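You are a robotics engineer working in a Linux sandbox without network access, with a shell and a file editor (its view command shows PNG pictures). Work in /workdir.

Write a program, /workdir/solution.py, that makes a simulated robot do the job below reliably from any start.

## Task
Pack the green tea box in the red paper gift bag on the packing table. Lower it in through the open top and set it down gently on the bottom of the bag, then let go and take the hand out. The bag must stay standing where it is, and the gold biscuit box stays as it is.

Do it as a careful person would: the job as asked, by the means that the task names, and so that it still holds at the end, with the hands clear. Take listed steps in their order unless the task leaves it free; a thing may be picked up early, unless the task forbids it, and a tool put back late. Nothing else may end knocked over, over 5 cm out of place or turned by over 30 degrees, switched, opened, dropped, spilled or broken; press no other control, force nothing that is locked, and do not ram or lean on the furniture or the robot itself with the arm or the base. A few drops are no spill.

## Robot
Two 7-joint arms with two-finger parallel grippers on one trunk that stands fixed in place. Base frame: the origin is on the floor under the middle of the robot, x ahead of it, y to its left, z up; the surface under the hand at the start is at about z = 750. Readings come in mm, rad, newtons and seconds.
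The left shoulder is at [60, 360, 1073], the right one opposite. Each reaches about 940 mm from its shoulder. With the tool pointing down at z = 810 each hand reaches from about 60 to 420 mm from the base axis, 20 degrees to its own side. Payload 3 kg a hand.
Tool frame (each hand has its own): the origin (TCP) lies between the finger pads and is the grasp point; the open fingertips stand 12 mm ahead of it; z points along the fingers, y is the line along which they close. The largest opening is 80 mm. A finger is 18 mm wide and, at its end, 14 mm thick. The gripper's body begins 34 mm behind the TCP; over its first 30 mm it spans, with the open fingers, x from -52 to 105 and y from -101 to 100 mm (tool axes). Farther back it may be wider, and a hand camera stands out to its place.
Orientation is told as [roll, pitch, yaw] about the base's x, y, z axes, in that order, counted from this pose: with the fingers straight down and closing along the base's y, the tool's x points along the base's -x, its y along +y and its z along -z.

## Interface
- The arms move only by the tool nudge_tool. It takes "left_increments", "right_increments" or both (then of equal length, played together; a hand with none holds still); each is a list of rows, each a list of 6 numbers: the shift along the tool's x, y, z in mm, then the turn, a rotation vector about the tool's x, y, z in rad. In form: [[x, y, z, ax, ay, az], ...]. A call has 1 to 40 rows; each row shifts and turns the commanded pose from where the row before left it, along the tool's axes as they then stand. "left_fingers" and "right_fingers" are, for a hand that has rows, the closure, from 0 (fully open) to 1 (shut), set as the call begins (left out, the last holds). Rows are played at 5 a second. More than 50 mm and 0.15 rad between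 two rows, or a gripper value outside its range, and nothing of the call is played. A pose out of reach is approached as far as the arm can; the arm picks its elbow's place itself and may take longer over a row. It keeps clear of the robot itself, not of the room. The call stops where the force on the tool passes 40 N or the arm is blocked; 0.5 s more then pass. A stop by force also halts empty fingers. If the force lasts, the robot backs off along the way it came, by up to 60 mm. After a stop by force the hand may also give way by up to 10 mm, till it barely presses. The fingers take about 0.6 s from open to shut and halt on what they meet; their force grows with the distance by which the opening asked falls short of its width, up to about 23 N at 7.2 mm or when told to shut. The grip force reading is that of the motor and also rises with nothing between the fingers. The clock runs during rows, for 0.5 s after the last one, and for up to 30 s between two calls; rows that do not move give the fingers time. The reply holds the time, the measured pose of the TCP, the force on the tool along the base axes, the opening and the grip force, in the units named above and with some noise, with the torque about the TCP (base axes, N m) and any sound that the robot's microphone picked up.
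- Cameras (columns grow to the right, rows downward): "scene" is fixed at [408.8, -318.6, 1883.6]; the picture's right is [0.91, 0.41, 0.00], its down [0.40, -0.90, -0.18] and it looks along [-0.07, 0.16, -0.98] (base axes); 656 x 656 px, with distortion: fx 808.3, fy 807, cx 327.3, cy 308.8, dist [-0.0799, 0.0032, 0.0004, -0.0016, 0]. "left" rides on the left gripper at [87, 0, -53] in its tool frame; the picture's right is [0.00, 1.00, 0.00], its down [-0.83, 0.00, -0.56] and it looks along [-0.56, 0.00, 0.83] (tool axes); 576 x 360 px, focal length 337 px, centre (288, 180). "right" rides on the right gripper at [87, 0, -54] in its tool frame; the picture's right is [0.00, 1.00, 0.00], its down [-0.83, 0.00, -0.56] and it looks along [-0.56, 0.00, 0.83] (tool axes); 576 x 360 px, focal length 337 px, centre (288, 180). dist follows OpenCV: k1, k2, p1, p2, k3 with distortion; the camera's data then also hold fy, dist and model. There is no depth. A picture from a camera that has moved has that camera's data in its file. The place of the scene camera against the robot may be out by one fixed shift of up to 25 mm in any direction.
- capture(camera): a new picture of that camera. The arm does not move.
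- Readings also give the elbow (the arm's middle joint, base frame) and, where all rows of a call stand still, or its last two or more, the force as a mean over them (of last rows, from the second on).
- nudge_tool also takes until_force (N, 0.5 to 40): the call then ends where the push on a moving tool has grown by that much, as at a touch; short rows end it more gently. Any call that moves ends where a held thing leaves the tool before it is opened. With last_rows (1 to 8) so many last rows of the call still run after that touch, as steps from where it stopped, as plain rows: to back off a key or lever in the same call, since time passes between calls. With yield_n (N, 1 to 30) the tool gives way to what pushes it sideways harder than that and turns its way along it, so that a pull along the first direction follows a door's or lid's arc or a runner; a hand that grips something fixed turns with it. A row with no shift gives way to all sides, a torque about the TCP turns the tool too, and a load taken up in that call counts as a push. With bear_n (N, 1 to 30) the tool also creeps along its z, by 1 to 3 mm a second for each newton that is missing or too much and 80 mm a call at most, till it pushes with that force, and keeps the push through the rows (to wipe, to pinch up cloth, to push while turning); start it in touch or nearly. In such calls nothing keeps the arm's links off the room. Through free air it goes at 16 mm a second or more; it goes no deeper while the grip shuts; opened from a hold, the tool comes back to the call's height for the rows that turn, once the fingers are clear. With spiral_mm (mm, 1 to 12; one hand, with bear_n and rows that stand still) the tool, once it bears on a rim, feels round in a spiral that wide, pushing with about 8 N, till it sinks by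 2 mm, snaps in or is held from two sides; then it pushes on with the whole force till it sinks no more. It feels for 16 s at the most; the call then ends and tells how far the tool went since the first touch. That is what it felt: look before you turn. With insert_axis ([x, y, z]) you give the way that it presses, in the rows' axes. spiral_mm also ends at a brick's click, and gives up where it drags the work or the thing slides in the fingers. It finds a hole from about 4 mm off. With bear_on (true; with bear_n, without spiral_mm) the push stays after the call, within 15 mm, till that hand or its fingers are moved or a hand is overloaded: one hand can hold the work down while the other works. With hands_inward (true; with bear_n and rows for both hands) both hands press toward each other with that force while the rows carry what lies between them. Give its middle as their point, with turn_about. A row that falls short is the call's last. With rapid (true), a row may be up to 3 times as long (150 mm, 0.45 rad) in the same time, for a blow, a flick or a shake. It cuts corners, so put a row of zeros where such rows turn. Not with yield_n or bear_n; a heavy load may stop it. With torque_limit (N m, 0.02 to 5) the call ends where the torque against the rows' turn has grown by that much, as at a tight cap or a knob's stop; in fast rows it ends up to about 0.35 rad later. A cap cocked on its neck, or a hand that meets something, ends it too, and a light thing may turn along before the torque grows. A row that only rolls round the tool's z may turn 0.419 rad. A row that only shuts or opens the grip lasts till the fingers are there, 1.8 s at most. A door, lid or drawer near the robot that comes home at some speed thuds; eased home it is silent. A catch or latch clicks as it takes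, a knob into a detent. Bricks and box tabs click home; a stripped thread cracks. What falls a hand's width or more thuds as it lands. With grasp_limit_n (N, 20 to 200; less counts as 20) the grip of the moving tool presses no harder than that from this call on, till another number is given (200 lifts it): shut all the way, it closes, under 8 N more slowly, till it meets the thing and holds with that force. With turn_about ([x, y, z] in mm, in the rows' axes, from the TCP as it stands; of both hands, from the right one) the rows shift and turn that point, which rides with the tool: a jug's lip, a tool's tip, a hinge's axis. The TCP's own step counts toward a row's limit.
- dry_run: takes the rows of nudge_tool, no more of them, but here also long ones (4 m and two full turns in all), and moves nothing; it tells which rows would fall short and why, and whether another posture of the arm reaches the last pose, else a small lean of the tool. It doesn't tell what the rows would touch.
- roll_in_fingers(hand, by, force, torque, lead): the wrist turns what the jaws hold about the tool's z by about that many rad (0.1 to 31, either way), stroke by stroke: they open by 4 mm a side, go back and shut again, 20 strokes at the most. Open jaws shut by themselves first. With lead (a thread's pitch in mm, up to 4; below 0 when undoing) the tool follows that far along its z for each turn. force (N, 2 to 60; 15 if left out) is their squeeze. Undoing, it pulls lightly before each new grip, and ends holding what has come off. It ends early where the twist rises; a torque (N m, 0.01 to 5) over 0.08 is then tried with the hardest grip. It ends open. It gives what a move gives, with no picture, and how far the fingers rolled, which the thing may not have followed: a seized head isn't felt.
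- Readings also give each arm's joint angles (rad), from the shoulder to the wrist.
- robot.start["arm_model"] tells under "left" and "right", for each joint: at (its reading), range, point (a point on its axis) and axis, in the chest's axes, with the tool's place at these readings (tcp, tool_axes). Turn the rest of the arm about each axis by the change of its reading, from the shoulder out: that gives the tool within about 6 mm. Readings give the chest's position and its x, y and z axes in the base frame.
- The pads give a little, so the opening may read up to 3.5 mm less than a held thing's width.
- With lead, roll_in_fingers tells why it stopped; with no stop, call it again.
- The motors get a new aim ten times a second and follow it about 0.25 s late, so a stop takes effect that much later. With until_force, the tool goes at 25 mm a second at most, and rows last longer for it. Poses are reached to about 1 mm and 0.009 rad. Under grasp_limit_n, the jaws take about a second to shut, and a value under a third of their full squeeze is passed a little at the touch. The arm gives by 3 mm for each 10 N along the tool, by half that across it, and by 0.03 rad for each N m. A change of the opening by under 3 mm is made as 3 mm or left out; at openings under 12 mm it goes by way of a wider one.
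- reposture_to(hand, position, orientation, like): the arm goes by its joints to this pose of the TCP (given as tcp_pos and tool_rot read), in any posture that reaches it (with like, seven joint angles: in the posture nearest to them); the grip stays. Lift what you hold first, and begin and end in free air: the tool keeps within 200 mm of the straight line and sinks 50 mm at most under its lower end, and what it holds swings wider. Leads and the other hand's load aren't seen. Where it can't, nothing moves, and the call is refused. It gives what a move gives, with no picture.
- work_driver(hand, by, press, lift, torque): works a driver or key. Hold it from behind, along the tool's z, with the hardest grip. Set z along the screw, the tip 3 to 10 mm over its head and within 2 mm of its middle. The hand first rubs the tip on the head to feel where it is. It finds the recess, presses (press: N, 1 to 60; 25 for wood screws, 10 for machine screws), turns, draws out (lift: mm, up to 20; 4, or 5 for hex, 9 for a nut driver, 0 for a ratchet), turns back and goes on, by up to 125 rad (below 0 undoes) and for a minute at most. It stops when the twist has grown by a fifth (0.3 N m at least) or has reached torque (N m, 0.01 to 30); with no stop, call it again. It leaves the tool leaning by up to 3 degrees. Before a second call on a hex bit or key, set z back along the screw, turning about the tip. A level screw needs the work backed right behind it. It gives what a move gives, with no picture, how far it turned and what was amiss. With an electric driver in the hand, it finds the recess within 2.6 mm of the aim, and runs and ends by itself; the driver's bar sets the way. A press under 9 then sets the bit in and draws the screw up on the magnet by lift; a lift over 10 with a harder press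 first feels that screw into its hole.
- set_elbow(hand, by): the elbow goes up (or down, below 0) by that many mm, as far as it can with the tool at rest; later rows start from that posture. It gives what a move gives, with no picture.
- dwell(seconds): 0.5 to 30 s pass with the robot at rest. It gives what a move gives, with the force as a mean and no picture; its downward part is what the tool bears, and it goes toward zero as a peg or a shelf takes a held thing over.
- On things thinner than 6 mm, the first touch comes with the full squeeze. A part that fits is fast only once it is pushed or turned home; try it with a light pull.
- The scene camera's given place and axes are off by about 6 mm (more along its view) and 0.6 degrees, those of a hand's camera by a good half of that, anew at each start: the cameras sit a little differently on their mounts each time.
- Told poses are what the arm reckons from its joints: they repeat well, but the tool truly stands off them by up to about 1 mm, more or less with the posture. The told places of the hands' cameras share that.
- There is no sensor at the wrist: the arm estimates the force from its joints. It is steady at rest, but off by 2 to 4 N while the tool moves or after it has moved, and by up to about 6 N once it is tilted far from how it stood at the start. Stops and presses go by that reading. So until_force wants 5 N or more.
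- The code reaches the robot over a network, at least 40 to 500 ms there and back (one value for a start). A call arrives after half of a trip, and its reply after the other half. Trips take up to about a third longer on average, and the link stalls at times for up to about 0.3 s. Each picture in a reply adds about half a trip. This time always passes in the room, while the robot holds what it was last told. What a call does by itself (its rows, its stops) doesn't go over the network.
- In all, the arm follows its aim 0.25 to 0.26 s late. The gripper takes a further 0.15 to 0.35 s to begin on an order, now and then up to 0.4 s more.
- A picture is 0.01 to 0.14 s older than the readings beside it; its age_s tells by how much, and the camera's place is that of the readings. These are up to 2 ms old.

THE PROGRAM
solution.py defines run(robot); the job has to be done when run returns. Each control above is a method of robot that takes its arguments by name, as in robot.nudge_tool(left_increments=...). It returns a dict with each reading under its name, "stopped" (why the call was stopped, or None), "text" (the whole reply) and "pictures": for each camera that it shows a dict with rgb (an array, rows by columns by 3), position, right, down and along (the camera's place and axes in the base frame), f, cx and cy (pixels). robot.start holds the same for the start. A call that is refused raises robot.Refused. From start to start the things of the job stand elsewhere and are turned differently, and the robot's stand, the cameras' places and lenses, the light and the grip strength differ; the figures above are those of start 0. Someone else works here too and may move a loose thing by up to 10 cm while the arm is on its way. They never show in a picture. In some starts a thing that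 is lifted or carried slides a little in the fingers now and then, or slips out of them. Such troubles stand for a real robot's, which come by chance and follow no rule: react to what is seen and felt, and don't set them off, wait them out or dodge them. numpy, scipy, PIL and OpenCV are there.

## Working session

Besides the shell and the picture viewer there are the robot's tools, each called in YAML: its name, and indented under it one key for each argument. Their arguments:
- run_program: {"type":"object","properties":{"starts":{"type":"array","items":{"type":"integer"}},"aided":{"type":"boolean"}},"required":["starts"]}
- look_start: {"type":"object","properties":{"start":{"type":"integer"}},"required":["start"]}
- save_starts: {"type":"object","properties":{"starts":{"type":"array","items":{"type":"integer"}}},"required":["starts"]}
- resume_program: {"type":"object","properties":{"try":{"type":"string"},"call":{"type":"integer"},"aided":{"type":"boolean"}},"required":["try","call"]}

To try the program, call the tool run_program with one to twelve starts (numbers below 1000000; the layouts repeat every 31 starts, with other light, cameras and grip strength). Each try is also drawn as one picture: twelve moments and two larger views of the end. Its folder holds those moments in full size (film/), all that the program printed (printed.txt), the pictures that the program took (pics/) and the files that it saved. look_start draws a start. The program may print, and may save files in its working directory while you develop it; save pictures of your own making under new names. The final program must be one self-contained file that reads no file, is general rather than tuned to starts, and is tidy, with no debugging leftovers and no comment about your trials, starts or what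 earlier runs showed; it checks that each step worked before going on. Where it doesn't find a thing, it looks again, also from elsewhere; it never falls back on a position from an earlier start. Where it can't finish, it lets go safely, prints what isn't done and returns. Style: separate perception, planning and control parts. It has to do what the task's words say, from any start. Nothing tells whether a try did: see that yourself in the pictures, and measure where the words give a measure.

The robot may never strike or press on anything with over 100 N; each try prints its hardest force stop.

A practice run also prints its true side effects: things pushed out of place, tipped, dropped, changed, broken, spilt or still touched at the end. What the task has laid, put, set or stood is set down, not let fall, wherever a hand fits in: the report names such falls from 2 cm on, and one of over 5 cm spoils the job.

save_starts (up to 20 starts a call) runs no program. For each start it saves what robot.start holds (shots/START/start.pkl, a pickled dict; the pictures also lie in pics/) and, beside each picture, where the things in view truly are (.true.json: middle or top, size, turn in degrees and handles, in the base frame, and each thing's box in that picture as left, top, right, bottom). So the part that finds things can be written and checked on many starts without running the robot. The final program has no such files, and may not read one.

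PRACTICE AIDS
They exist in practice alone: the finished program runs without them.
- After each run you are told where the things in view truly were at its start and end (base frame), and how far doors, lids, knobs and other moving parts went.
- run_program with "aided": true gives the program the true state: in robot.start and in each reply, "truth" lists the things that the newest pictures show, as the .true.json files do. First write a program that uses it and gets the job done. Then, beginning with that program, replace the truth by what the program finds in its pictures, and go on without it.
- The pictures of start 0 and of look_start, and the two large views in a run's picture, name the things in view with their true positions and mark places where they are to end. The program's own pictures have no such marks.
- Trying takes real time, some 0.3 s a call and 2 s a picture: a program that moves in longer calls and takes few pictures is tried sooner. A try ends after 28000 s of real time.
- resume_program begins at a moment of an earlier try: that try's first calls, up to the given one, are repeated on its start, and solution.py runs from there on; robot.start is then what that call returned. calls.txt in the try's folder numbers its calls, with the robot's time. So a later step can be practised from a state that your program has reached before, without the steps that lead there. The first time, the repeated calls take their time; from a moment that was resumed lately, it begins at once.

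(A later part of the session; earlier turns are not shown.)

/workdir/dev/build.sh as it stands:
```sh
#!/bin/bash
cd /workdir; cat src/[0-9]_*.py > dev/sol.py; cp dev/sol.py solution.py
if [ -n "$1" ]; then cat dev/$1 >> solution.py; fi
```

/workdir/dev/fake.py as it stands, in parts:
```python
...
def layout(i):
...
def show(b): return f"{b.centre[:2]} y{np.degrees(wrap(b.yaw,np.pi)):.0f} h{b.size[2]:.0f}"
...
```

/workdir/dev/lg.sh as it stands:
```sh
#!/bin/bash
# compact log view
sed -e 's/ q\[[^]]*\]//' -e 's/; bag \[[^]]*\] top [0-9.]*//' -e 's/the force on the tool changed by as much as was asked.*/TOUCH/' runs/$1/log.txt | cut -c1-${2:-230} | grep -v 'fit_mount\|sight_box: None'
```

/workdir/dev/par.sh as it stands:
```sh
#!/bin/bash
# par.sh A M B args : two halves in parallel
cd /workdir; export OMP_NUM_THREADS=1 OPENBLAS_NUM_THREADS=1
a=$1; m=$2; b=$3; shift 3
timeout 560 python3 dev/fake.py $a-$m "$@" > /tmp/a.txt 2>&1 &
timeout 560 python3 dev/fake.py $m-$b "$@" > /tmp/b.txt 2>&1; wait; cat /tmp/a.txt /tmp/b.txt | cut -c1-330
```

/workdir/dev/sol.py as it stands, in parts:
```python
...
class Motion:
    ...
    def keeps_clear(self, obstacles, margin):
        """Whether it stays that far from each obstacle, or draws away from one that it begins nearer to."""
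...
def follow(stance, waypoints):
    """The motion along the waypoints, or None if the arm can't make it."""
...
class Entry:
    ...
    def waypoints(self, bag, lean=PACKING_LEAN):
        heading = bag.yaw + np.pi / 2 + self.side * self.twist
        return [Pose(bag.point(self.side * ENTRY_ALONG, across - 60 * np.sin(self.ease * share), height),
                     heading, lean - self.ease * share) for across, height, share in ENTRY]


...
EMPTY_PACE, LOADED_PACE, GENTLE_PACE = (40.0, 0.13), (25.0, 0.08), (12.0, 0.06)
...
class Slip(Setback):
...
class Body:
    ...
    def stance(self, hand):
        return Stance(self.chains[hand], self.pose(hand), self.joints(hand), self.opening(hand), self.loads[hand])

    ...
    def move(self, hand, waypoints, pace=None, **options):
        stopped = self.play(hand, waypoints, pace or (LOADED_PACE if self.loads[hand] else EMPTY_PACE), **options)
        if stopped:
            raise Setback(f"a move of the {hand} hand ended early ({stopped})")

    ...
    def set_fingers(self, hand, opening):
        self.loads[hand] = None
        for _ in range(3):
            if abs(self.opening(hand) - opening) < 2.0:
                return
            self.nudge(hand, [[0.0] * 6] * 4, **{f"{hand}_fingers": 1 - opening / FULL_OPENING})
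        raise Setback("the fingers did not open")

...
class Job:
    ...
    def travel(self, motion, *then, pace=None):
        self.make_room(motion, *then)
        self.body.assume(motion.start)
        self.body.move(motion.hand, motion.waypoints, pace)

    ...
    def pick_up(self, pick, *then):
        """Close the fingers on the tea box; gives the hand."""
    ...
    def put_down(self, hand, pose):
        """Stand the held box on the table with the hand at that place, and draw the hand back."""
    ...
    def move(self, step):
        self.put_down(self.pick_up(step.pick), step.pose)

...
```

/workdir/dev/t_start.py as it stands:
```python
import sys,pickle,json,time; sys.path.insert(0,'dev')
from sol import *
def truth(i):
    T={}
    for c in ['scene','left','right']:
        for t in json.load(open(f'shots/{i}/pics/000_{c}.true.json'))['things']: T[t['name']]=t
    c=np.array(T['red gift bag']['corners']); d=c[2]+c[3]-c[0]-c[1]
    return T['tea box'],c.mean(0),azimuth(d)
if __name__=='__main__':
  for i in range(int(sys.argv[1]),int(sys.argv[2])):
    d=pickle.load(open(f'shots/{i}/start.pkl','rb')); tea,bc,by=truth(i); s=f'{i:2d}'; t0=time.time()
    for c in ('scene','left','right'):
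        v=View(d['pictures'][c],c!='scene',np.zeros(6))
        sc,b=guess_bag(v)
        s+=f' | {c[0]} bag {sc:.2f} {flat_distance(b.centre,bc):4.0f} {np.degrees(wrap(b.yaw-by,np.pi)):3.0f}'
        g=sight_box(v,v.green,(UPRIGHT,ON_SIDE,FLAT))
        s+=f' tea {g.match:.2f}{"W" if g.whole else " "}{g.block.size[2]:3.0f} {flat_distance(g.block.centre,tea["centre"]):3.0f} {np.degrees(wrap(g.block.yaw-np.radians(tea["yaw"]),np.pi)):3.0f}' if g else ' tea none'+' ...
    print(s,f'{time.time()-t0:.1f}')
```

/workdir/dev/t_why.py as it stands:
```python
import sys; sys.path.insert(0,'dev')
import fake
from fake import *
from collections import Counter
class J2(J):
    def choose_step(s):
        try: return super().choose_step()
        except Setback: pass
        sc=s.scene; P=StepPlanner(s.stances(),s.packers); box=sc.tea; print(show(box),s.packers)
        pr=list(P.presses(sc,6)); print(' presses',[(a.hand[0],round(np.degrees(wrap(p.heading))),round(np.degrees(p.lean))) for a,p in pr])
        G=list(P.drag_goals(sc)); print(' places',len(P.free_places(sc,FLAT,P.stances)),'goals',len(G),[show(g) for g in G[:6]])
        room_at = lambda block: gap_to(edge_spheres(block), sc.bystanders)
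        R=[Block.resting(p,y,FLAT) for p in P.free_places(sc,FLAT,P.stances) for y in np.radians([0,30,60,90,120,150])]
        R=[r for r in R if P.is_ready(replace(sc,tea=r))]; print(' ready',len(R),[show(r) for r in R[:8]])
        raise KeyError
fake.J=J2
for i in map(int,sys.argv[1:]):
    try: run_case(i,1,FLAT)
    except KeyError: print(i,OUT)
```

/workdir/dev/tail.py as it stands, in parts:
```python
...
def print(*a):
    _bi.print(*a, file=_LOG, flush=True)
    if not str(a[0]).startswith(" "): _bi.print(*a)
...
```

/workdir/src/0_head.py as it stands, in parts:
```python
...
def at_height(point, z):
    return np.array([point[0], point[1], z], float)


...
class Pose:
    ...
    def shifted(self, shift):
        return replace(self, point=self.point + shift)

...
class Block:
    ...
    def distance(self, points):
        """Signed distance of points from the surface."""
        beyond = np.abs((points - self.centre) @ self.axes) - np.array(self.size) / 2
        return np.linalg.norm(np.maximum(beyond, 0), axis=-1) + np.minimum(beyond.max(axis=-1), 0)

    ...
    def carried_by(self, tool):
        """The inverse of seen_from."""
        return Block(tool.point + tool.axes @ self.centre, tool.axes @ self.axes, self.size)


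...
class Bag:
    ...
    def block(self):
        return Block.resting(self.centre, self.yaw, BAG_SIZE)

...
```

```bash
cd /workdir; bash dev/lg.sh 038_start32 200 | head -150
```

```text
    sight_box: tea [829.  364.8 815. ] y45.1 m0.84 True
    sight_box: tea [776.2 310.7 815. ] y-30.0 m0.37 False
    sight_box: tea [817.1 359.9 815. ] y45.5 m0.97 True
    sight_box: gold [931.3 259.2 815. ] y44.2 m0.86 True
    sight_box: gold [ 602.4 -104.6  815. ] y-64.4 m0.42 False
    sight_box: gold [872.9 264.9 815. ] y68.0 m0.64 True
  t14 l 26r [ 644.7  168.9 1194.3] hd-50 ln-62 w79.9 F[-0.2, -0.3, -2.9]  
  pic0 left TRUE tea [813.0, 361.0, 815.0] y-135.0 t0
    fit_rim: [ 745.    33.6 1046. ] y41.7 m0.93 len930 ends220
  t24 l 38r [ 779.3  321.3 1194.7] hd45 ln-26 w79.9 F[-1.2, 0.3, -0.2]  
  pic1 left TRUE tea [813.0, 361.0, 815.0] y-135.0 t0
    sight_box: tea [813.7 360.1 815. ] y44.8 m0.98 True
    sight_box: gold [917.  254.5 815. ] y44.9 m0.84 True
Pack h130 l ln22 o28 w70 gap40
  t30 l 4r [ 779.3  321.1 1194.4] hd45 ln-26 w70.1 F[-1.2, 0.3, -0.1]  
  t37 l 35r [811.6 357.4 950.3] hd-135 ln22 w70.1 F[-1.3, -0.3, -0.8]  
  pic2 left TRUE tea [813.0, 361.0, 815.0] y-135.0 t0
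    refit: [814.4 360.5 815. ] y44.7 m1.00
  t42 l 19r [833.8 380.2 870.3] hd-136 ln22 w70.1 F[-0.3, 0.1, -0.2]  
  pic3 left TRUE tea [813.0, 361.0, 815.0] y-135.0 t0
    sight_held_box: d[-0.5  0.4 -0.2] swing-0.2
  t45 l 5r [833.8 380.  870.5] hd-136 ln22 w44.2 F[-0.2, -0.1, 0.0]  
  t47 l 6r [833.4 380.3 930.8] hd-135 ln22 w16.1 F[0.1, -2.0, -0.8] stopped in row 6 (left hand): the held thing left the tool; the commanded pose is now the measured one 
Setback: the box slipped out of the fingers.
  t49 l 4r [833.3 380.2 930.8] hd-135 ln22 w55.7 F[0.0, -2.1, -0.8]  
  t51 l 5r [ 833.6  380.1 1102.6] hd-135 ln22 w55.7 F[-0.3, -0.3, -1.7]  
  t62 l 40r [ 716.    95.8 1257.5] hd-29 ln-22 w55.7 F[0.0, -0.1, -1.1]  
  t63 l 4r [ 707.6   74.5 1269.3] hd-48 ln-26 w55.7 F[0.1, 0.9, -1.6]  
  pic4 left TRUE tea [834.0, 372.0, 815.0] y-135.0 t0
    fit_rim: [ 744.7   34.5 1046. ] y41.7 m0.96 len965 ends255
    sight_box: tea [829.  354.8 815. ] y0.0 m0.34 False
  t68 l 14r [ 779.1  380.6 1193.8] hd-0 ln-26 w55.7 F[-0.2, -1.0, -1.1]  
  pic5 left TRUE tea [834.0, 372.0, 815.0] y-135.0 t0
    sight_box: tea [835.8 371.9 815. ] y45.3 m0.98 True
    sight_box: gold [917.9 254.8 815. ] y44.8 m0.85 True
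Pack h130 l ln22 o28 w70 gap38
  t74 l 4r [ 778.9  380.2 1194. ] hd-0 ln-26 w69.6 F[-0.5, -0.8, -1.4]  
  t82 l 40r [833.1 370.1 988.7] hd-135 ln22 w69.6 F[-0.9, 0.1, -0.1]  
  t83 l 1r [834.1 370.2 949.4] hd-135 ln22 w69.6 F[-1.2, -0.5, -1.1]  
  pic6 left TRUE tea [834.0, 372.0, 815.0] y-135.0 t0
    refit: [835.3 371.6 815. ] y45.2 m1.00
  t88 l 18r [854.1 391.4 871.6] hd-135 ln22 w69.6 F[-0.9, -1.1, 0.5]  
  pic7 left TRUE tea [834.0, 372.0, 815.0] y-135.0 t0
    sight_held_box: d[-0.9  0.2 -0.1] swing-0.4
  t90 l 5r [854.3 391.1 871.3] hd-135 ln22 w44.2 F[-0.6, -1.3, -0.1]  
  t92 l 6r [839.7 375.8 926.2] hd-135 ln22 w0.0 F[-0.1, -0.2, -1.9] stopped in row 6 (left hand): the held thing left the tool; the commanded pose is now the measured one 
Setback: the box slipped out of the fingers.
  t95 l 4r [839.8 375.5 926.8] hd-135 ln22 w55.7 F[-0.2, -0.2, -1.3]  
  t96 l 5r [ 839.7  375.4 1102.9] hd-135 ln22 w55.7 F[0.7, 0.5, -0.7]  
  t107 l 40r [ 717.5   96.9 1257.4] hd-29 ln-23 w55.7 F[-0.2, 0.9, -0.8]  
  t109 l 4r [ 707.9   75.6 1268.1] hd-48 ln-26 w55.7 F[-0.1, -0.7, -0.6]  
  pic8 left TRUE tea [836.0, 376.0, 815.0] y-137.0 t0
    fit_rim: [ 744.5   34.3 1046. ] y41.7 m0.98 len980 ends270
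    sight_box: tea [836.6 405.6 772.5] y66.3 m0.40 False
  t114 l 14r [ 785.5  375.3 1193.8] hd-0 ln-25 w55.7 F[-0.5, -1.0, -0.9]  
  pic9 left TRUE tea [836.0, 376.0, 815.0] y-137.0 t0
    sight_box: tea [837.6 375.9 815. ] y42.9 m0.98 True
    sight_box: gold [918.  254.8 815. ] y44.9 m0.84 True
Pack h130 l ln22 o28 w70 gap39
  t119 l 4r [ 785.6  375.3 1193.8] hd-0 ln-25 w69.8 F[-0.5, -0.9, -0.9]  
  t128 l 40r [834.5 372.5 987.2] hd-137 ln22 w69.8 F[-1.3, -1.0, 0.0]  
  t129 l 1r [834.9 371.8 949.6] hd-137 ln22 w69.8 F[-1.0, -0.7, -1.3]  
  pic10 left TRUE tea [836.0, 376.0, 815.0] y-137.0 t0
    refit: [837.4 376.  815. ] y42.6 m1.00
  t134 l 19r [857.5 396.1 870.3] hd-138 ln22 w69.8 F[-1.6, 0.0, 0.0]  
  pic11 left TRUE tea [836.0, 376.0, 815.0] y-137.0 t0
    sight_held_box: d[-0.3  0.4 -0.1] swing-0.2
  t136 l 5r [857.5 395.9 870.7] hd-138 ln22 w44.2 F[-1.2, -0.7, -0.2]  
  t138 l 6r [839.9 377.8 930.7] hd-137 ln22 w44.2 F[-1.1, -0.6, -2.7]  
  t142 l 12r [ 838.7  377.6 1211.3] hd-137 ln22 w44.2 F[-1.7, 0.2, -3.1]  
    entry side 1 tw5 ease20 rim-0.1
    plan_giving_way: [ 356.5 -239.3 1326. ]
  t146 r 15r [ 356.7 -238.9 1326.4] hd-180 ln0 w79.9 F[-0.2, -4.8, -1.0]  
  t149 l 40r [ 757.2  344.  1212. ] hd-174 ln19 w0.0 F[0.2, 0.5, -0.5] stopped in row 10 (left hand): the held thing left the tool; the commanded pose is now the measured one TEXT time: 148.6 | left_t
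Setback: the box slipped out of the fingers.
  t151 l 4r [ 756.9  343.3 1212.2] hd-174 ln19 w55.7 F[-0.6, 0.0, 0.0]  
  t162 l 38r [ 707.7   75.9 1269.6] hd-49 ln-26 w55.7 F[1.3, 0.0, -1.7]  
  pic12 left TRUE tea [856.0, 470.0, 795.0] y139.0 t90
    fit_rim: [ 744.5   34.3 1046. ] y41.7 m0.96 len965 ends255
  t166 l 14r [ 702.1  343.5 1192.7] hd0 ln-26 w55.7 F[0.0, -1.1, -0.9]  
  pic13 left TRUE tea [856.0, 470.0, 795.0] y139.0 t90
    sight_box: tea [858.7 469.6 795. ] y48.6 m0.97 False
  t170 l 14r [ 821.8  428.6 1153. ] hd48 ln-26 w55.7 F[-1.9, -0.7, 0.1]  
  pic14 left TRUE tea [856.0, 470.0, 795.0] y139.0 t90
    sight_box: tea [857.  469.1 795. ] y49.0 m0.98 True
    sight_box: gold [917.6 254.4 815. ] y45.3 m0.98 False
  t174 l 14r [ 834.1  170.5 1175.4] hd45 ln-38 w55.7 F[-0.3, 0.5, -1.8]  
  pic15 left TRUE tea [856.0, 470.0, 795.0] y139.0 t90
    sight_box: gold [918.5 254.8 815. ] y45.2 m0.83 True
Move h90 l ln35 o-45 w70 gap11 to [728.4 322.9]
  t182 l 4r [ 834.3  171.  1175.9] hd45 ln-38 w69.6 F[-0.1, 0.5, -1.7]  
  t190 l 37r [795.  397.6 887.2] hd-131 ln35 w69.6 F[-0.5, 0.5, -1.2]  
  pic16 left TRUE tea [856.0, 470.0, 795.0] y139.0 t90
    refit: [859.5 470.8 795. ] y48.6 m1.00
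  t195 l 18r [829.6 436.3 817.8] hd-131 ln35 w69.6 F[-0.9, -1.0, 0.3]  
  pic17 left TRUE tea [856.0, 470.0, 795.0] y139.0 t90
    sight_held_box: d[ 0.5  0.5 -0.8] swing0.1
  t197 l 5r [829.6 436.4 818. ] hd-131 ln35 w44.2 F[-1.2, -1.2, 0.2]  
  t204 l 33r [729.1 325.  876.8] hd-86 ln-55 w43.7 F[1.3, 0.1, 1.0]  
  pic18 left TRUE tea [732.0, 281.0, 826.0] y93.0 t162
    sight_held_box: d[ 7.   0.6 25.1] swing-17.6
  t208 l 9r [728.8 324.7 865.9] hd-86 ln-72 w43.7 F[0.2, 0.6, -1.0]  
  t211 l 14r [728.4 324.2 850.2] hd-86 ln-72 w43.7 F[-0.8, -1.9, -0.4] stopped in row 14 (left hand): TOUCH
  t213 l 4r [728.4 324.2 850.2] hd-86 ln-72 w55.7 F[-0.6, -1.8, -0.9]  
  t214 l 4r [723.1 405.2 876.3] hd-86 ln-72 w55.7 F[0.3, -2.4, -3.1]  
  t217 l 7r [ 723.4  404.3 1132.3] hd-85 ln-72 w55.7 F[-0.4, -1.6, -3.3]  
  t220 l 14r [ 728.3  317.6 1193.6] hd-87 ln-26 w55.7 F[-0.3, 0.1, -0.6]  
  pic19 left TRUE tea [731.0, 267.0, 815.0] y93.0 t180
    sight_box: tea [733.6 266.3 815. ] y-86.8 m0.98 True
    sight_box: gold [921.9 255.6 815. ] y44.1 m0.85 True
Pack h130 l ln22 o28 w70 gap24
  t226 l 4r [ 728.4  318.  1193.3] hd-87 ln-26 w69.6 F[-0.8, 0.1, -0.4]  
  t234 l 35r [732.3 269.1 950.5] hd93 ln22 w69.6 F[-1.5, -0.5, -0.9]  
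  pic20 left TRUE tea [731.0, 267.0, 815.0] y93.0 t180
    refit: [732.4 264.1 815. ] y-87.0 m1.00
  t239 l 19r [734.  236.5 870.7] hd93 ln22 w69.6 F[0.4, -0.1, -0.7]  
  pic21 left TRUE tea [731.0, 267.0, 815.0] y93.0 t180
    sight_held_box: d[ 0.3 -0.1 -0.8] swing-0.1
  t242 l 5r [734.  236.6 870.7] hd93 ln22 w44.2 F[0.0, 0.3, -0.9]  
  t244 l 6r [735.2 239.1 930.5] hd93 ln22 w44.2 F[-0.6, -1.0, -4.5]  
  t247 l 12r [ 734.   238.6 1213.2] hd93 ln22 w44.2 F[-0.4, -0.8, -3.9]  
    entry side 1 tw5 ease20 rim-0.9
  t256 l 38r [ 669.5   32.8 1209.4] hd-44 ln2 w44.2 F[-1.4, -0.6, -2.7]  
  pic22 left TRUE tea [704.0, 1.0, 1168.0] y-43.0 t160
    sight_held_box: d[0.7 0.6 0.2] swing0.2
    fit_rim: [ 744.5   36.2 1046. ] y41.2 m1.00 len60 ends10
  t265 l 40r [ 669.3   35.7 1037.5] hd-44 ln22 w44.2 F[-2.5, 0.2, -1.8]  
  t272 l 32r [673.9  30.6 890.6] hd-44 ln22 w44.2 F[-2.2, 0.0, -1.4]  
  t276 l 18r [674.3  30.5 870.8] hd-44 ln22 w44.2 F[-1.7, -0.5, 0.4] stopped in row 18 (left hand): TOUCH
  t278 l 4r [674.2  30.6 870.8] hd-44 ln22 w56.2 F[-1.3, -0.9, 0.1]  
  t287 l 40r [ 672.9   30.  1142.1] hd-43 ln6 w56.2 F[-1.1, -0.7, -1.1]  
  t290 l 9r [ 670.7   31.4 1210. ] hd-43 ln3 w56.2 F[-2.0, -0.7, -1.3]  
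  t294 l 8r [ 707.7   75.5 1269.4] hd-48 ln-26 w56.2 F[-0.3, -0.9, -1.5]  
  pic23 left TRUE tea [696.0, 10.0, 816.0] y-43.0 t180
    fit_rim: [ 745.6   33.7 1046. ] y42.4 m0.97 len975 ends265
    sight_box: tea [697.2  10.8 815. ] y-43.3 m0.98 True
The tea box is in the bag.
```

```bash
cd /workdir; bash dev/par.sh 0 16 31 1 f
```

```text
 0 [ 316. -243.] y35 h45: Drag r g4 8s ln-30 [310. -30.] y-85 h45 | Setback: no arm finds a way to take the box into the bag. | Not done: the tea box is not packed in the bag. 22s
 1 [959. 332.] y-34 h45: rep0.6 | Setback: no arm finds a way to take the box into the bag. | Not done: the tea box is not packed in the bag. 20s
 2 [571. -68.] y16 h45: Drag r g34 5s ln15 [640.   0.] y-14 h45 | Tip l g27 2s | Move r ln-45 o45 w70 g39 3s | (up20 d79) | Pack r ln22 o28 w70 g99 2s | OK 16s
 3 [644. 388.] y-15 h45: Tip l g43 0s | Move l ln-45 o45 w70 g24 1s | (up20 d75) | Pack l ln22 o28 w70 g113 1s | OK 3s
 4 [570. -66.] y36 h45: Drag r g15 5s ln-15 [670. 120.] y-55 h45 | rep0.6 | Tip l g56 2s | Move r ln-45 o45 w70 g30 2s | (up20 d43) | Pack r ln22 o28 w70 g71 2s | OK 16s
   short
 5 [645. 310.] y23 h45: Tip l g9 0s | rep0.7 | Move l ln0 o0 w70 g47 5s | (up20 d37) | Move l ln35 o-45 w70 g28 0s | Setback: a move of the left hand ended early (the arm fell short). | Not done: the tea box is not packed in the bag. 6s
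 6 [739.   8.] y28 h45: Drag l g13 3s ln-15 [670.  90.] y-2 h45 | Tip l g43 2s | Move r ln-45 o45 w70 g34 3s | (up20 d104) | Pack r ln22 o28 w70 g46 2s | OK 15s
 7 [318. 205.] y-65 h45: Drag r g8 7s ln-15 [310. 120.] y85 h45 | Setback: no arm finds a way to take the box into the bag. | Not done: the tea box is not packed in the bag. 23s
 8 [367. -26.] y-2 h45: Tip l g42 3s | rep1.3 | Move l ln-35 o45 w70 g29 4s | rep0.6 | (up20 d43) | Pack r ln22 o28 w70 g36 3s | OK 15s
 9 [610.  42.] y22 h45: Drag r g14 4s ln30 [670. 120.] y-8 h45 | Drag r g25 4s ln-15 [580.  90.] y-38 h45 | Tip l g23 3s | Move r ln0 o0 w70 g46 6s | (up20 d80) | Move r ln-45 o45 w70 g18 4s | (up20 d22) | Pack r ln22 o28 w70 g48 3s | OK 30s
10 [857. 425.] y-78 h45: Setback: no arm finds a way to take the box into the bag. | Not done: the tea box is not packed in the bag. 55s
11 [ 419. -121.] y-73 h45: Drag r g16 4s ln-15 [ 340. -150.] y-43 h45 | Tip l g29 2s | Move r ln-45 o45 w70 g53 2s | (up20 d27) | Pack r ln22 o28 w70 g40 2s | OK 14s
12 [446. -96.] y18 h45: Drag r g15 3s ln-30 [340. -30.] y18 h45 | Tip r g22 2s | rep0.6 | Move r ln-45 o45 w70 g34 3s | (up150 d60) | Setback: the other arm can't get out of the way. | The hands could not be cleared: the other arm can't get out of the way. | Not done: the tea box is not packed in the bag. 12s
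13 [656. 120.] y65 h45: Drag l g30 5s ln-15 [640. 180.] y65 h45 | Drag l g21 8s ln-15 [550.  60.] y-55 h45 | Tip l g33 1s | Move l ln-45 o45 w70 g46 3s | (up341 d40) | Pack r ln22 o28 w70 g37 1s | OK 22s
14 [359. -88.] y26 h45: Drag r g36 3s ln-15 [340.   0.] y26 h45 | Tip r g21 2s | rep0.6 | Move r ln-45 o45 w70 g44 2s | (up20 d27) | Pack r ln22 o28 w70 g60 2s | OK 13s
15 [570.  21.] y-16 h45: Tip l g46 4s | Move r ln-45 o45 w70 g26 2s | (up20 d58) | Pack r ln22 o28 w70 g84 2s | OK 12s
16 [715. 393.] y21 h45: Tip l g43 0s | Move l ln0 o0 w70 g95 11s | (up20 d23) | Move l ln-35 o45 w70 g30 0s | (up20 d63) | Pack l ln22 o28 w70 g125 0s | OK 13s
17 [466. -59.] y10 h45: Drag r g18 3s ln-15 [340. -30.] y-20 h45 | Tip l g32 2s | Move r ln0 o0 w70 g19 2s | (up20 d80) | Move r ln-45 o45 w70 g42 2s | (up20 d12) | Pack r ln22 o28 w70 g50 2s | OK 15s
18 [548. -27.] y12 h45: Drag l g15 5s ln-15 [610.  60.] y42 h45 | Tip r g25 2s | Move r ln0 o0 w70 g52 11s | (up20 d92) | Move l ln-45 o45 w70 g30 1s | (up20 d51) | Pack r ln22 o28 w70 g66 2s | OK 25s
19 [574. 400.] y-7 h45: Tip l g13 0s | Move l ln-45 o45 w70 g28 1s | (up341 d76) | Pack l ln22 o28 w70 g111 0s | OK 2s
20 [ 285. -153.] y-35 h45: Drag r g29 2s ln-15 [340. -90.] y-5 h45 | Tip r g33 2s | rep0.9 | Move l ln-35 o45 w70 g13 2s | (up20 d59) | Pack r ln22 o28 w70 g50 3s | OK 13s
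21 [404. 232.] y-25 h45: Drag r g13 2s ln-15 [340. 270.] y-25 h45 | Setback: no arm finds a way to take the box into the bag. | Not done: the tea box is not packed in the bag. 12s
22 [709.  70.] y33 h45: Drag r g15 4s ln-15 [640.  90.] y33 h45 | Tip r g20 2s | rep0.6 | Move l ln-35 o45 w70 g26 2s | (up20 d24) | Pack r ln22 o28 w70 g15 2s | OK 15s
23 [533. -33.] y74 h45: Drag r g16 4s ln-30 [430. -30.] y44 h45 | Tip r g17 3s | Move r ln-35 o45 w70 g40 3s | (up20 d68) | Pack r ln22 o28 w70 g87 4s | OK 20s
24 [468. 189.] y64 h45: Drag r g21 3s ln15 [340. 210.] y-86 h45 | Setback: no arm finds a way to take the box into the bag. | Not done: the tea box is not packed in the bag. 17s
25 [330. 182.] y72 h45: Drag r g16 3s ln15 [310. 240.] y72 h45 | Setback: no arm finds a way to take the box into the bag. | Not done: the tea box is not packed in the bag. 25s
26 [360. -88.] y17 h45: Drag r g20 4s ln-30 [340.   0.] y-13 h45 | Tip l g30 3s | rep1.3 | Move r ln-35 o45 w70 g25 3s | (up20 d49) | Pack r ln22 o28 w70 g70 3s | OK 19s
27 [289. -77.] y5 h45: Drag r g46 3s ln-15 [340.   0.] y-25 h45 | Tip l g24 3s | Move r ln0 o0 w70 g37 3s | (up20 d13) | Move r ln-45 o45 w70 g33 3s | (up20 d70) | Pack r ln22 o28 w70 g64 3s | OK 20s
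28 [639. 658.] y-22 h45: Drag l g48 10s ln15 [700. 600.] y8 h45 | Drag l g37 14s ln15 [610. 660.] y8 h45 | Tip l g18 1s | rep0.1 | Move l ln-55 o45 w70 g15 3s | (up20 d59) | Pack l ln22 o28 w70 g76 1s | OK 30s
29 [646. -32.] y-2 h45: Tip l g15 2s | Move r ln-35 o45 w70 g7 4s | (up20 d43) | Pack r ln22 o28 w70 g32 2s | OK 13s
30 [505. -41.] y-17 h45: Drag r g20 3s ln-15 [340. -30.] y-17 h45 | Tip l g33 2s | Move r ln0 o0 w70 g47 2s | (up20 d80) | Move r ln-45 o45 w70 g39 2s | (up20 d15) | Pack r ln22 o28 w70 g47 2s | OK 15s
```

```bash
cd /workdir; cat > /tmp/l.py <<'EOF'
import sys; sys.path.insert(0,'dev')
from fake import *
for i in range(31):
    d,sc=layout(i); print(i,'bag',sc.bag.centre[:2],'tea',show(sc.tea),'gold',show(sc.gold), 'sh', np.array(d['chest position']))
EOF
python3 /tmp/l.py; python3 dev/t_why.py 0 7 21 24 25 1 10
```

```text
0 bag [ 500. -350.] tea [333. -70.] y-90 h130 gold [482. -69.] y-90 h130 sh [  -0.    0. 1073.]
1 bag [742.  35.] tea [813. 361.] y45 h130 gold [904. 238.] y45 h130 sh [  -0.    0. 1073.]
2 bag [ 500. -400.] tea [ 479. -167.] y-75 h130 gold [ 650. -203.] y-90 h130 sh [  -0.    0. 1073.]
3 bag [500. -50.] tea [629. 339.] y38 h130 gold [738. 230.] y-90 h130 sh [   0.   -0. 1073.]
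4 bag [ 500. -350.] tea [454. -18.] y-41 h130 gold [730. -70.] y-90 h130 sh [  -0.    0. 1073.]
5 bag [500. -50.] tea [559. 332.] y30 h130 gold [559. 230.] y-90 h130 sh [  -0.    0. 1073.]
6 bag [ 500. -350.] tea [746.  35.] y-29 h130 gold [784. -70.] y-90 h130 sh [   0.   -0. 1073.]
7 bag [500.  50.] tea [378. 330.] y-90 h130 gold [528. 330.] y-90 h130 sh [  -0.    0. 1073.]
8 bag [ 550. -300.] tea [397. -20.] y-90 h130 gold [547. -20.] y-90 h130 sh [  -0.   -0. 1073.]
9 bag [ 500. -400.] tea [638. 140.] y-45 h130 gold [650. -55.] y-90 h130 sh [   0.    0. 1073.]
10 bag [500.  50.] tea [731. 359.] y-70 h130 gold [650. 400.] y-90 h130 sh [  -0.   -0. 1073.]
11 bag [ 500. -400.] tea [ 453. -154.] y70 h130 gold [ 584. -120.] y-90 h130 sh [   0.    0. 1073.]
12 bag [ 500. -350.] tea [470. -90.] y86 h130 gold [539. -70.] y-90 h130 sh [  -0.   -0. 1073.]
13 bag [ 500. -300.] tea [634.  85.] y37 h130 gold [646. -55.] y90 h130 sh [   0.   -0. 1073.]
14 bag [ 500. -350.] tea [480.  -5.] y32 h130 gold [ 644. -168.] y90 h130 sh [   0.   -0. 1073.]
15 bag [ 500. -350.] tea [582.  55.] y-56 h130 gold [761. -72.] y-90 h130 sh [   0.    0. 1073.]
16 bag [500. -50.] tea [584. 335.] y15 h130 gold [603. 228.] y90 h130 sh [  -0.   -0. 1073.]
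17 bag [ 500. -350.] tea [589. -96.] y69 h130 gold [706. -71.] y-89 h130 sh [  -0.   -0. 1073.]
18 bag [ 500. -300.] tea [567.  50.] y-25 h130 gold [784. -25.] y-90 h130 sh [   0.   -0. 1073.]
19 bag [500.  50.] tea [493. 326.] y-70 h130 gold [643. 272.] y90 h130 sh [  -0.   -0. 1073.]
20 bag [ 500. -400.] tea [ 319. -120.] y-90 h130 gold [ 464. -123.] y-90 h130 sh [  -0.    0. 1073.]
21 bag [500. -50.] tea [566. 319.] y16 h130 gold [704. 230.] y90 h130 sh [   0.    0. 1073.]
22 bag [ 500. -350.] tea [632.   4.] y43 h130 gold [ 648. -198.] y-90 h130 sh [  -0.   -0. 1073.]
23 bag [ 500. -350.] tea [591. 124.] y88 h130 gold [605. -71.] y-90 h130 sh [  -0.   -0. 1073.]
24 bag [ 550. -100.] tea [515. 140.] y67 h130 gold [591. 187.] y-90 h130 sh [   0.   -0. 1073.]
25 bag [500.  50.] tea [356. 330.] y-90 h130 gold [518. 332.] y-90 h130 sh [  -0.   -0. 1073.]
26 bag [ 500. -350.] tea [331. -70.] y-90 h130 gold [462. -58.] y90 h130 sh [  -0.   -0. 1073.]
27 bag [ 500. -400.] tea [ 314. -120.] y-90 h130 gold [ 466. -118.] y89 h130 sh [   0.   -0. 1073.]
28 bag [500. 250.] tea [538. 642.] y-83 h130 gold [512. 532.] y-90 h130 sh [   0.   -0. 1073.]
29 bag [ 500. -350.] tea [593. -32.] y65 h130 gold [494. -67.] y89 h130 sh [   0.    0. 1073.]
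30 bag [ 500. -350.] tea [524. -60.] y-26 h130 gold [615. -80.] y90 h130 sh [   0.    0. 1073.]
[310. -30.] y-85 h45 ['right']
 presses [('r', 65, 15), ('r', 125, -15), ('r', 95, 30), ('l', -85, -15), ('l', -55, -15), ('l', -115, -15), ('r', 65, 15), ('r', 125, -15), ('r', 95, -30), ('r', 65, 15), ('r', 125, -15), ('r', 95, -30), ('r', 65, 15), ('r', 125, -15), ('r', 95, -30), ('l', -85, -15), ('l', -55, 15), ('l', -115, -15), ('l', -85, -15), ('l', -55, 15), ('l', -115, -15), ('l', -55, 15), ('l', -115, -15), ('l', -25, 15)]
 places 39 goals 0 []
 ready 7 ['[340. -30.] y0 h45', '[340. -30.] y-30 h45', '[340. -60.] y0 h45', '[340. -90.] y0 h45', '[370.  30.] y-30 h45', '[370.  60.] y0 h45', '[370.  60.] y-30 h45']
0 ['Drag r g4 8s ln-30 [310. -30.] y-85 h45']
[310. 120.] y85 h45 ['left', 'right']
 presses [('l', -155, -15), ('r', -65, -15), ('r', -95, -15), ('r', -35, -15), ('r', -65, -15), ('r', -95, -15), ('r', -35, -15), ('r', -65, -15), ('r', -95, -15), ('r', -35, -15), ('r', -65, -15), ('r', -95, -15), ('r', -35, -15)]
 places 10 goals 0 []
 ready 0 []
7 ['Drag r g8 5s ln-15 [310. 120.] y85 h45']
[340. 270.] y-25 h45 ['left', 'right']
 presses [('l', -175, -15), ('l', 155, -15), ('l', -145, -15), ('r', -55, 15), ('r', -55, -15), ('r', -85, 15), ('l', -175, -15), ('l', 155, -15), ('l', -145, -15), ('l', -175, -15), ('l', 155, -15), ('l', -145, -15), ('l', -175, -15), ('l', 155, -15), ('l', -175, -30), ('r', -55, 15), ('r', -55, -15), ('r', -85, 15), ('r', -55, 15), ('r', -55, -15), ('r', -85, 15), ('r', -55, 15), ('r', -55, -15), ('r', -85, 15)]
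 places 35 goals 0 []
 ready 0 []
21 ['Drag r g13 2s ln-15 [340. 270.] y-25 h45']
[340. 210.] y-86 h45 ['left', 'right']
 presses [('r', -176, 15), ('r', -176, -15), ('r', 154, -15), ('l', 154, -15), ('l', 124, -15), ('l', -176, -15), ('r', -176, 15), ('r', -176, -15), ('r', 154, 15), ('r', -176, 15), ('r', -176, -15), ('r', 154, -15), ('r', -176, 15), ('r', -176, -15), ('r', 154, 15), ('l', 154, -15), ('l', 124, -15), ('l', -176, -15), ('l', 154, -15), ('l', 124, -15), ('l', -176, -15), ('l', 154, -15), ('l', 124, -15), ('l', -176, -15)]
 places 38 goals 0 []
 ready 6 ['[370. 150.] y-30 h45', '[400. 180.] y-30 h45', '[370. 120.] y0 h45', '[370. 120.] y-30 h45', '[370.  90.] y0 h45', '[340. -30.] y0 h45']
24 ['Drag r g21 2s ln15 [340. 210.] y-86 h45']
[310. 240.] y72 h45 ['left', 'right']
 presses [('l', 162, -15), ('l', -48, 15), ('r', -138, 15), ('r', -168, -15), ('r', -108, 15), ('l', -168, -15), ('l', 162, -15), ('l', 132, -15), ('l', -168, -15), ('l', 162, -15), ('l', 132, -15), ('l', 162, -15), ('l', -48, 15), ('r', -138, 15), ('r', -168, -15), ('r', -108, 15), ('r', -138, 15), ('r', -168, -15), ('r', -108, 15), ('r', -138, 15), ('r', -168, -15), ('r', -108, 15)]
 places 12 goals 0 []
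 ready 0 []
25 ['Drag r g16 2s ln15 [310. 240.] y72 h45']
[959. 332.] y-34 h45 ['left']
 presses []
 places 2 goals 0 []
 ready 0 []
1 ['rep0.6']
[857. 425.] y-78 h45 ['left', 'right']
 presses [('l', 12, -15), ('l', -18, -15), ('l', 42, -15), ('l', 12, -15), ('l', -18, -15), ('l', 42, -15), ('l', 12, -15), ('l', -18, -15), ('l', 42, -15), ('l', 12, -15), ('l', 42, -15), ('l', 42, -30)]
 places 14 goals 0 []
 ready 1 ['[700. 600.] y30 h45']
10 []
```

```bash
cd /workdir; cat dev/tail.py > dev/tail_drop.py; cat >> dev/tail_drop.py <<'EOF'
_pack = Job.pack
_DROPPED = []
def pack(self, step):
    if _DROPPED: return _pack(self, step)
    _DROPPED.append(1)
    body, hand = self.body, self.pick_up(step.pick, step.lift)
    body.move(hand, step.lift.waypoints[:1], GENTLE_PACE)
    body.move(hand, step.lift.waypoints[1:])
    rng = np.random.default_rng(int(abs(body.pose(hand).point).sum() * 100) + SEED)
    here = body.pose(hand)
    for _ in range(200):
        shift = rng.uniform(0, 0.7) * at_height(self.scene.bag.centre - here.point, 0) + rng.normal(0, 30, 3) * [1, 1, 0]
        pose = replace(here.shifted(shift), roll=rng.choice([-1, 1]) * rng.uniform(0.55, 0.8), heading=here.heading + rng.uniform(-0.8, 0.8))
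        centre = at_height(body.loads[hand].carried_by(pose).centre, 800)
        if self.scene.bag.block.distance(centre) < 50 or (self.scene.gold and self.scene.gold.distance(centre) < 50): continue
        m = follow(body.stance(hand), [pose])
        if m and m.keeps_clear(self.scene.bystanders, 10): break
    else: print("nodrop"); return self.put_down(hand, self.taken_from)
    self.travel(m)
    body.set_fingers(hand, 80.0); body.move(hand, [here]); print("DROPPED")
    raise Slip(pose.point)
Job.pack = pack
SEED = 1
EOF
bash dev/build.sh tail_drop.py
```

```text
(no output)
```

run_program:
  starts: [0,3,4,5,6,8,10,11]
  aided: true

```text
start 0: the program ran to its end; ended at 226 s after 81 calls; force stops 0; side effects: none; picture: runs/039_start0/film.png
truly, at the start (base frame, mm): tea box middle [333.0, -70.0, 815.0], turned -90.0 degrees; red gift bag middle [501.0, -350.0, 883.0]; red cord middle [437.0, -346.0, 1009.0]
truly, at the end (base frame, mm): tea box middle [490.0, -295.0, 816.0], turned 172.0 degrees; red gift bag middle [502.0, -350.0, 883.0]; red cord middle [438.0, -346.0, 1009.0]
Pack h130 r ln22 o28 w70 gap32
DROPPED
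Setback: the box slipped out of the fingers.
Move h90 r ln0 o0 w54 gap2 to [280.  60.]
Move h90 r ln-45 o45 w70 gap33 to [296.4  48.6]
Setback: a move of the right hand ended early (the arm fell short).
Pack h130 r ln22 o28 w70 gap72
The tea box is in the bag.

start 3: the program ran to its end; ended at 166 s after 56 calls; force stops 0; side effects: none; picture: runs/039_start3/film.png
truly, at the start (base frame, mm): tea box middle [629.0, 339.0, 815.0], turned -142.0 degrees; red gift bag middle [501.0, -50.0, 883.0]; red cord middle [437.0, -46.0, 1009.0]
truly, at the end (base frame, mm): tea box middle [492.0, 2.0, 816.0], turned 172.0 degrees; red gift bag middle [501.0, -50.0, 883.0]; red cord middle [437.0, -46.0, 1009.0]
Pack h130 l ln22 o28 w70 gap37
DROPPED
Setback: the box slipped out of the fingers.
Move h90 l ln-45 o45 w70 gap12 to [396.9 292.8]
Pack h130 l ln22 o28 w70 gap50
The tea box is in the bag.

start 4: the program ran to its end; ended at 354 s after 110 calls; force stops 1, the hardest at 40 N; side effects: none; picture: runs/039_start4/film.png
truly, at the start (base frame, mm): tea box middle [454.0, -18.0, 815.0], turned -41.0 degrees; red gift bag middle [501.0, -350.0, 883.0]; red cord middle [437.0, -346.0, 1009.0]
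truly, at the end (base frame, mm): tea box middle [490.0, -295.0, 816.0], turned -8.0 degrees; red gift bag middle [501.0, -350.0, 883.0]; red cord middle [437.0, -347.0, 1009.0]
Pack h130 r ln22 o28 w70 gap39
DROPPED
Setback: the box slipped out of the fingers.
Drag r gap27 ln15 [239.7 -64.  772.5] y-11.0 to [310.  -90.  772.5] y-11.0
Setback: the tea box has moved.
Drag r gap25 ln-15 [239.9 -64.  772.5] y-11.1 to [310.  -90.  772.5] y-11.1
Setback: a move of the right hand ended early (stopped in row 3 (right hand): the force on the tool passed its limit at 40 N (the readings are from after the stop); the commanded pose is now the measured one).
Drag r gap33 ln-15 [239.  -69.5 772.5] y-10.9 to [310.  -90.  772.5] y-10.9
Drag r gap32 ln-15 [308.6 -90.3 772.5] y-11.5 to [340.  -60.  772.5] y-11.5
Tip r gap42 ln0 [338.4 -63.3 772.5] y-11.8 to [354.7  15.1 795. ] y-11.8
Move h90 r ln-45 o45 w70 gap31 to [347.6   5. ]
Pack h130 r ln22 o28 w70 gap86
The tea box is in the bag.

start 5: the program ran to its end; ended at 186 s after 66 calls; force stops 0; side effects: none; picture: runs/039_start5/film.png
truly, at the start (base frame, mm): tea box middle [559.0, 332.0, 815.0], turned 30.0 degrees; red gift bag middle [501.0, -50.0, 883.0]; red cord middle [437.0, -46.0, 1009.0]; red cord middle [582.0, -55.0, 928.0]
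truly, at the end (base frame, mm): tea box middle [488.0, 3.0, 816.0], turned -8.0 degrees; red gift bag middle [501.0, -50.0, 883.0]; red cord middle [437.0, -47.0, 1009.0]; red cord middle [582.0, -55.0, 928.0]
Pack h130 l ln22 o28 w70 gap26
Setback: the box slipped out of the fingers.
Pack h130 l ln22 o28 w70 gap22
Setback: the box slipped out of the fingers.
Pack h130 l ln22 o28 w70 gap17
Setback: the box slipped out of the fingers.
Pack h130 l ln22 o28 w70 gap15
The tea box is in the bag.

start 6: the program ran to its end; ended at 213 s after 74 calls; force stops 0; side effects: none; picture: runs/039_start6/film.png
truly, at the start (base frame, mm): tea box middle [746.0, 35.0, 815.0], turned 151.0 degrees; red gift bag middle [501.0, -350.0, 883.0]; red cord middle [437.0, -346.0, 1009.0]; red cord middle [582.0, -355.0, 928.0]
truly, at the end (base frame, mm): tea box middle [490.0, -295.0, 816.0], turned -8.0 degrees; red gift bag middle [501.0, -350.0, 883.0]; red cord middle [437.0, -347.0, 1009.0]; red cord middle [582.0, -355.0, 928.0]
Move h130 r ln-20 o0 w70 gap29 to [640.   0.]
Pack h130 r ln22 o28 w70 gap31
Setback: the box slipped out of the fingers.
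Move h90 l ln-45 o45 w70 gap58 to [588.7  21.4]
Pack h130 r ln22 o28 w70 gap56
The tea box is in the bag.

start 8: the program ran to its end; ended at 516 s after 163 calls; force stops 3, the hardest at 40 N; side effects: none; picture: runs/039_start8/film.png
truly, at the start (base frame, mm): tea box middle [397.0, -20.0, 815.0], turned -90.0 degrees; red gift bag middle [551.0, -300.0, 883.0]; red cord middle [487.0, -296.0, 1009.0]
truly, at the end (base frame, mm): tea box middle [542.0, -246.0, 816.0], turned -8.0 degrees; red gift bag middle [554.0, -300.0, 883.0]; red cord middle [489.0, -296.0, 1010.0]
Pack h130 r ln22 o28 w70 gap28
DROPPED
Setback: the box slipped out of the fingers.
Drag l gap21 ln-30 [182.9 -94.4 772.5] y52.9 to [ 310.  -180.   772.5] y-7.1
Setback: a move of the left hand ended early (stopped in row 10 (left hand): the force on the tool passed its limit at 40 N (the readings are from after the stop); the commanded pose is now the measured one).
Drag r gap12 ln-30 [ 188.5 -107.5  772.5] y41.1 to [370.   60.  772.5] y-49.9
Setback: a move of the right hand ended early (stopped in row 8 (right hand): the force on the tool passed its limit at 40 N (the readings are from after the stop); the commanded pose is now the measured one).
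Drag r gap13 ln-30 [191.  -96.4 772.5] y46.3 to [ 340.  -180.   772.5] y-73.7
Drag l gap16 ln-15 [ 334.1 -182.2  772.5] y-76.8 to [ 340.  -270.   772.5] y73.2
Drag r gap18 ln-30 [ 340.  -265.7  772.5] y78.4 to [370.  -30.  772.5] y-12.6
Setback: a move of the right hand ended early (stopped in row 23 (right hand): the force on the tool passed its limit at 40 N (the readings are from after the stop); the commanded pose is now the measured one).
Drag r gap26 ln-15 [378.7 -49.6 772.5] y-33.5 to [400.   60.  772.5] y-3.5
Tip l gap56 ln0 [394.2  53.3 772.5] y-5.9 to [402.5 132.9 795. ] y-5.9
Move h90 r ln-45 o45 w70 gap35 to [422.8 117.2]
Pack h130 r ln22 o28 w70 gap76
The tea box is in the bag.

start 10: the program ran to its end; ended at 231 s after 72 calls; force stops 0; side effects: none; picture: runs/039_start10/film.png
truly, at the start (base frame, mm): tea box middle [731.0, 359.0, 815.0], turned 110.0 degrees; red gift bag middle [501.0, 50.0, 883.0]; red cord middle [437.0, 54.0, 1009.0]
truly, at the end (base frame, mm): tea box middle [491.0, 108.0, 816.0], turned -8.0 degrees; red gift bag middle [503.0, 50.0, 883.0]; red cord middle [439.0, 55.0, 1009.0]; red cord middle [584.0, 44.0, 928.0]
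Pack h130 l ln22 o28 w70 gap18
DROPPED
Setback: the box slipped out of the fingers.
Move h90 l ln-20 o-35 w70 gap-7 to [593.6 542.2]
Move h90 l ln-45 o45 w70 gap13 to [558.8 548.9]
Pack h130 l ln22 o28 w70 gap48
The tea box is in the bag.

start 11: the program ran to its end; ended at 274 s after 117 calls; force stops 0; side effects: gift was dropped, not set down; tea box was let fall 39 cm into its place; picture: runs/039_start11/film.png
truly, at the start (base frame, mm): tea box middle [453.0, -154.0, 815.0], turned -110.0 degrees; red gift bag middle [501.0, -400.0, 883.0]; red cord middle [437.0, -396.0, 1009.0]
truly, at the end (base frame, mm): tea box middle [529.0, -163.0, 772.0], turned -173.0 degrees; red gift bag middle [500.0, -416.0, 883.0]; red cord middle [436.0, -413.0, 1009.0]; red cord middle [581.0, -419.0, 928.0]; biscuit box middle [595.0, -122.0, 815.0], turned -85.0 degrees
Move h130 r ln-35 o18 w70 gap14 to [436.2 -73.1]
Pack h130 r ln22 o28 w70 gap26
DROPPED
Setback: the box slipped out of the fingers.
Setback: no arm finds a way to take the box into the bag.
Setback: no arm finds a way to take the box into the bag.
Setback: no arm finds a way to take the box into the bag.
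Setback: no arm finds a way to take the box into the bag.
Setback: no arm finds a way to take the box into the bag.
Setback: no arm finds a way to take the box into the bag.
Not done: the tea box is not packed in the bag.
```

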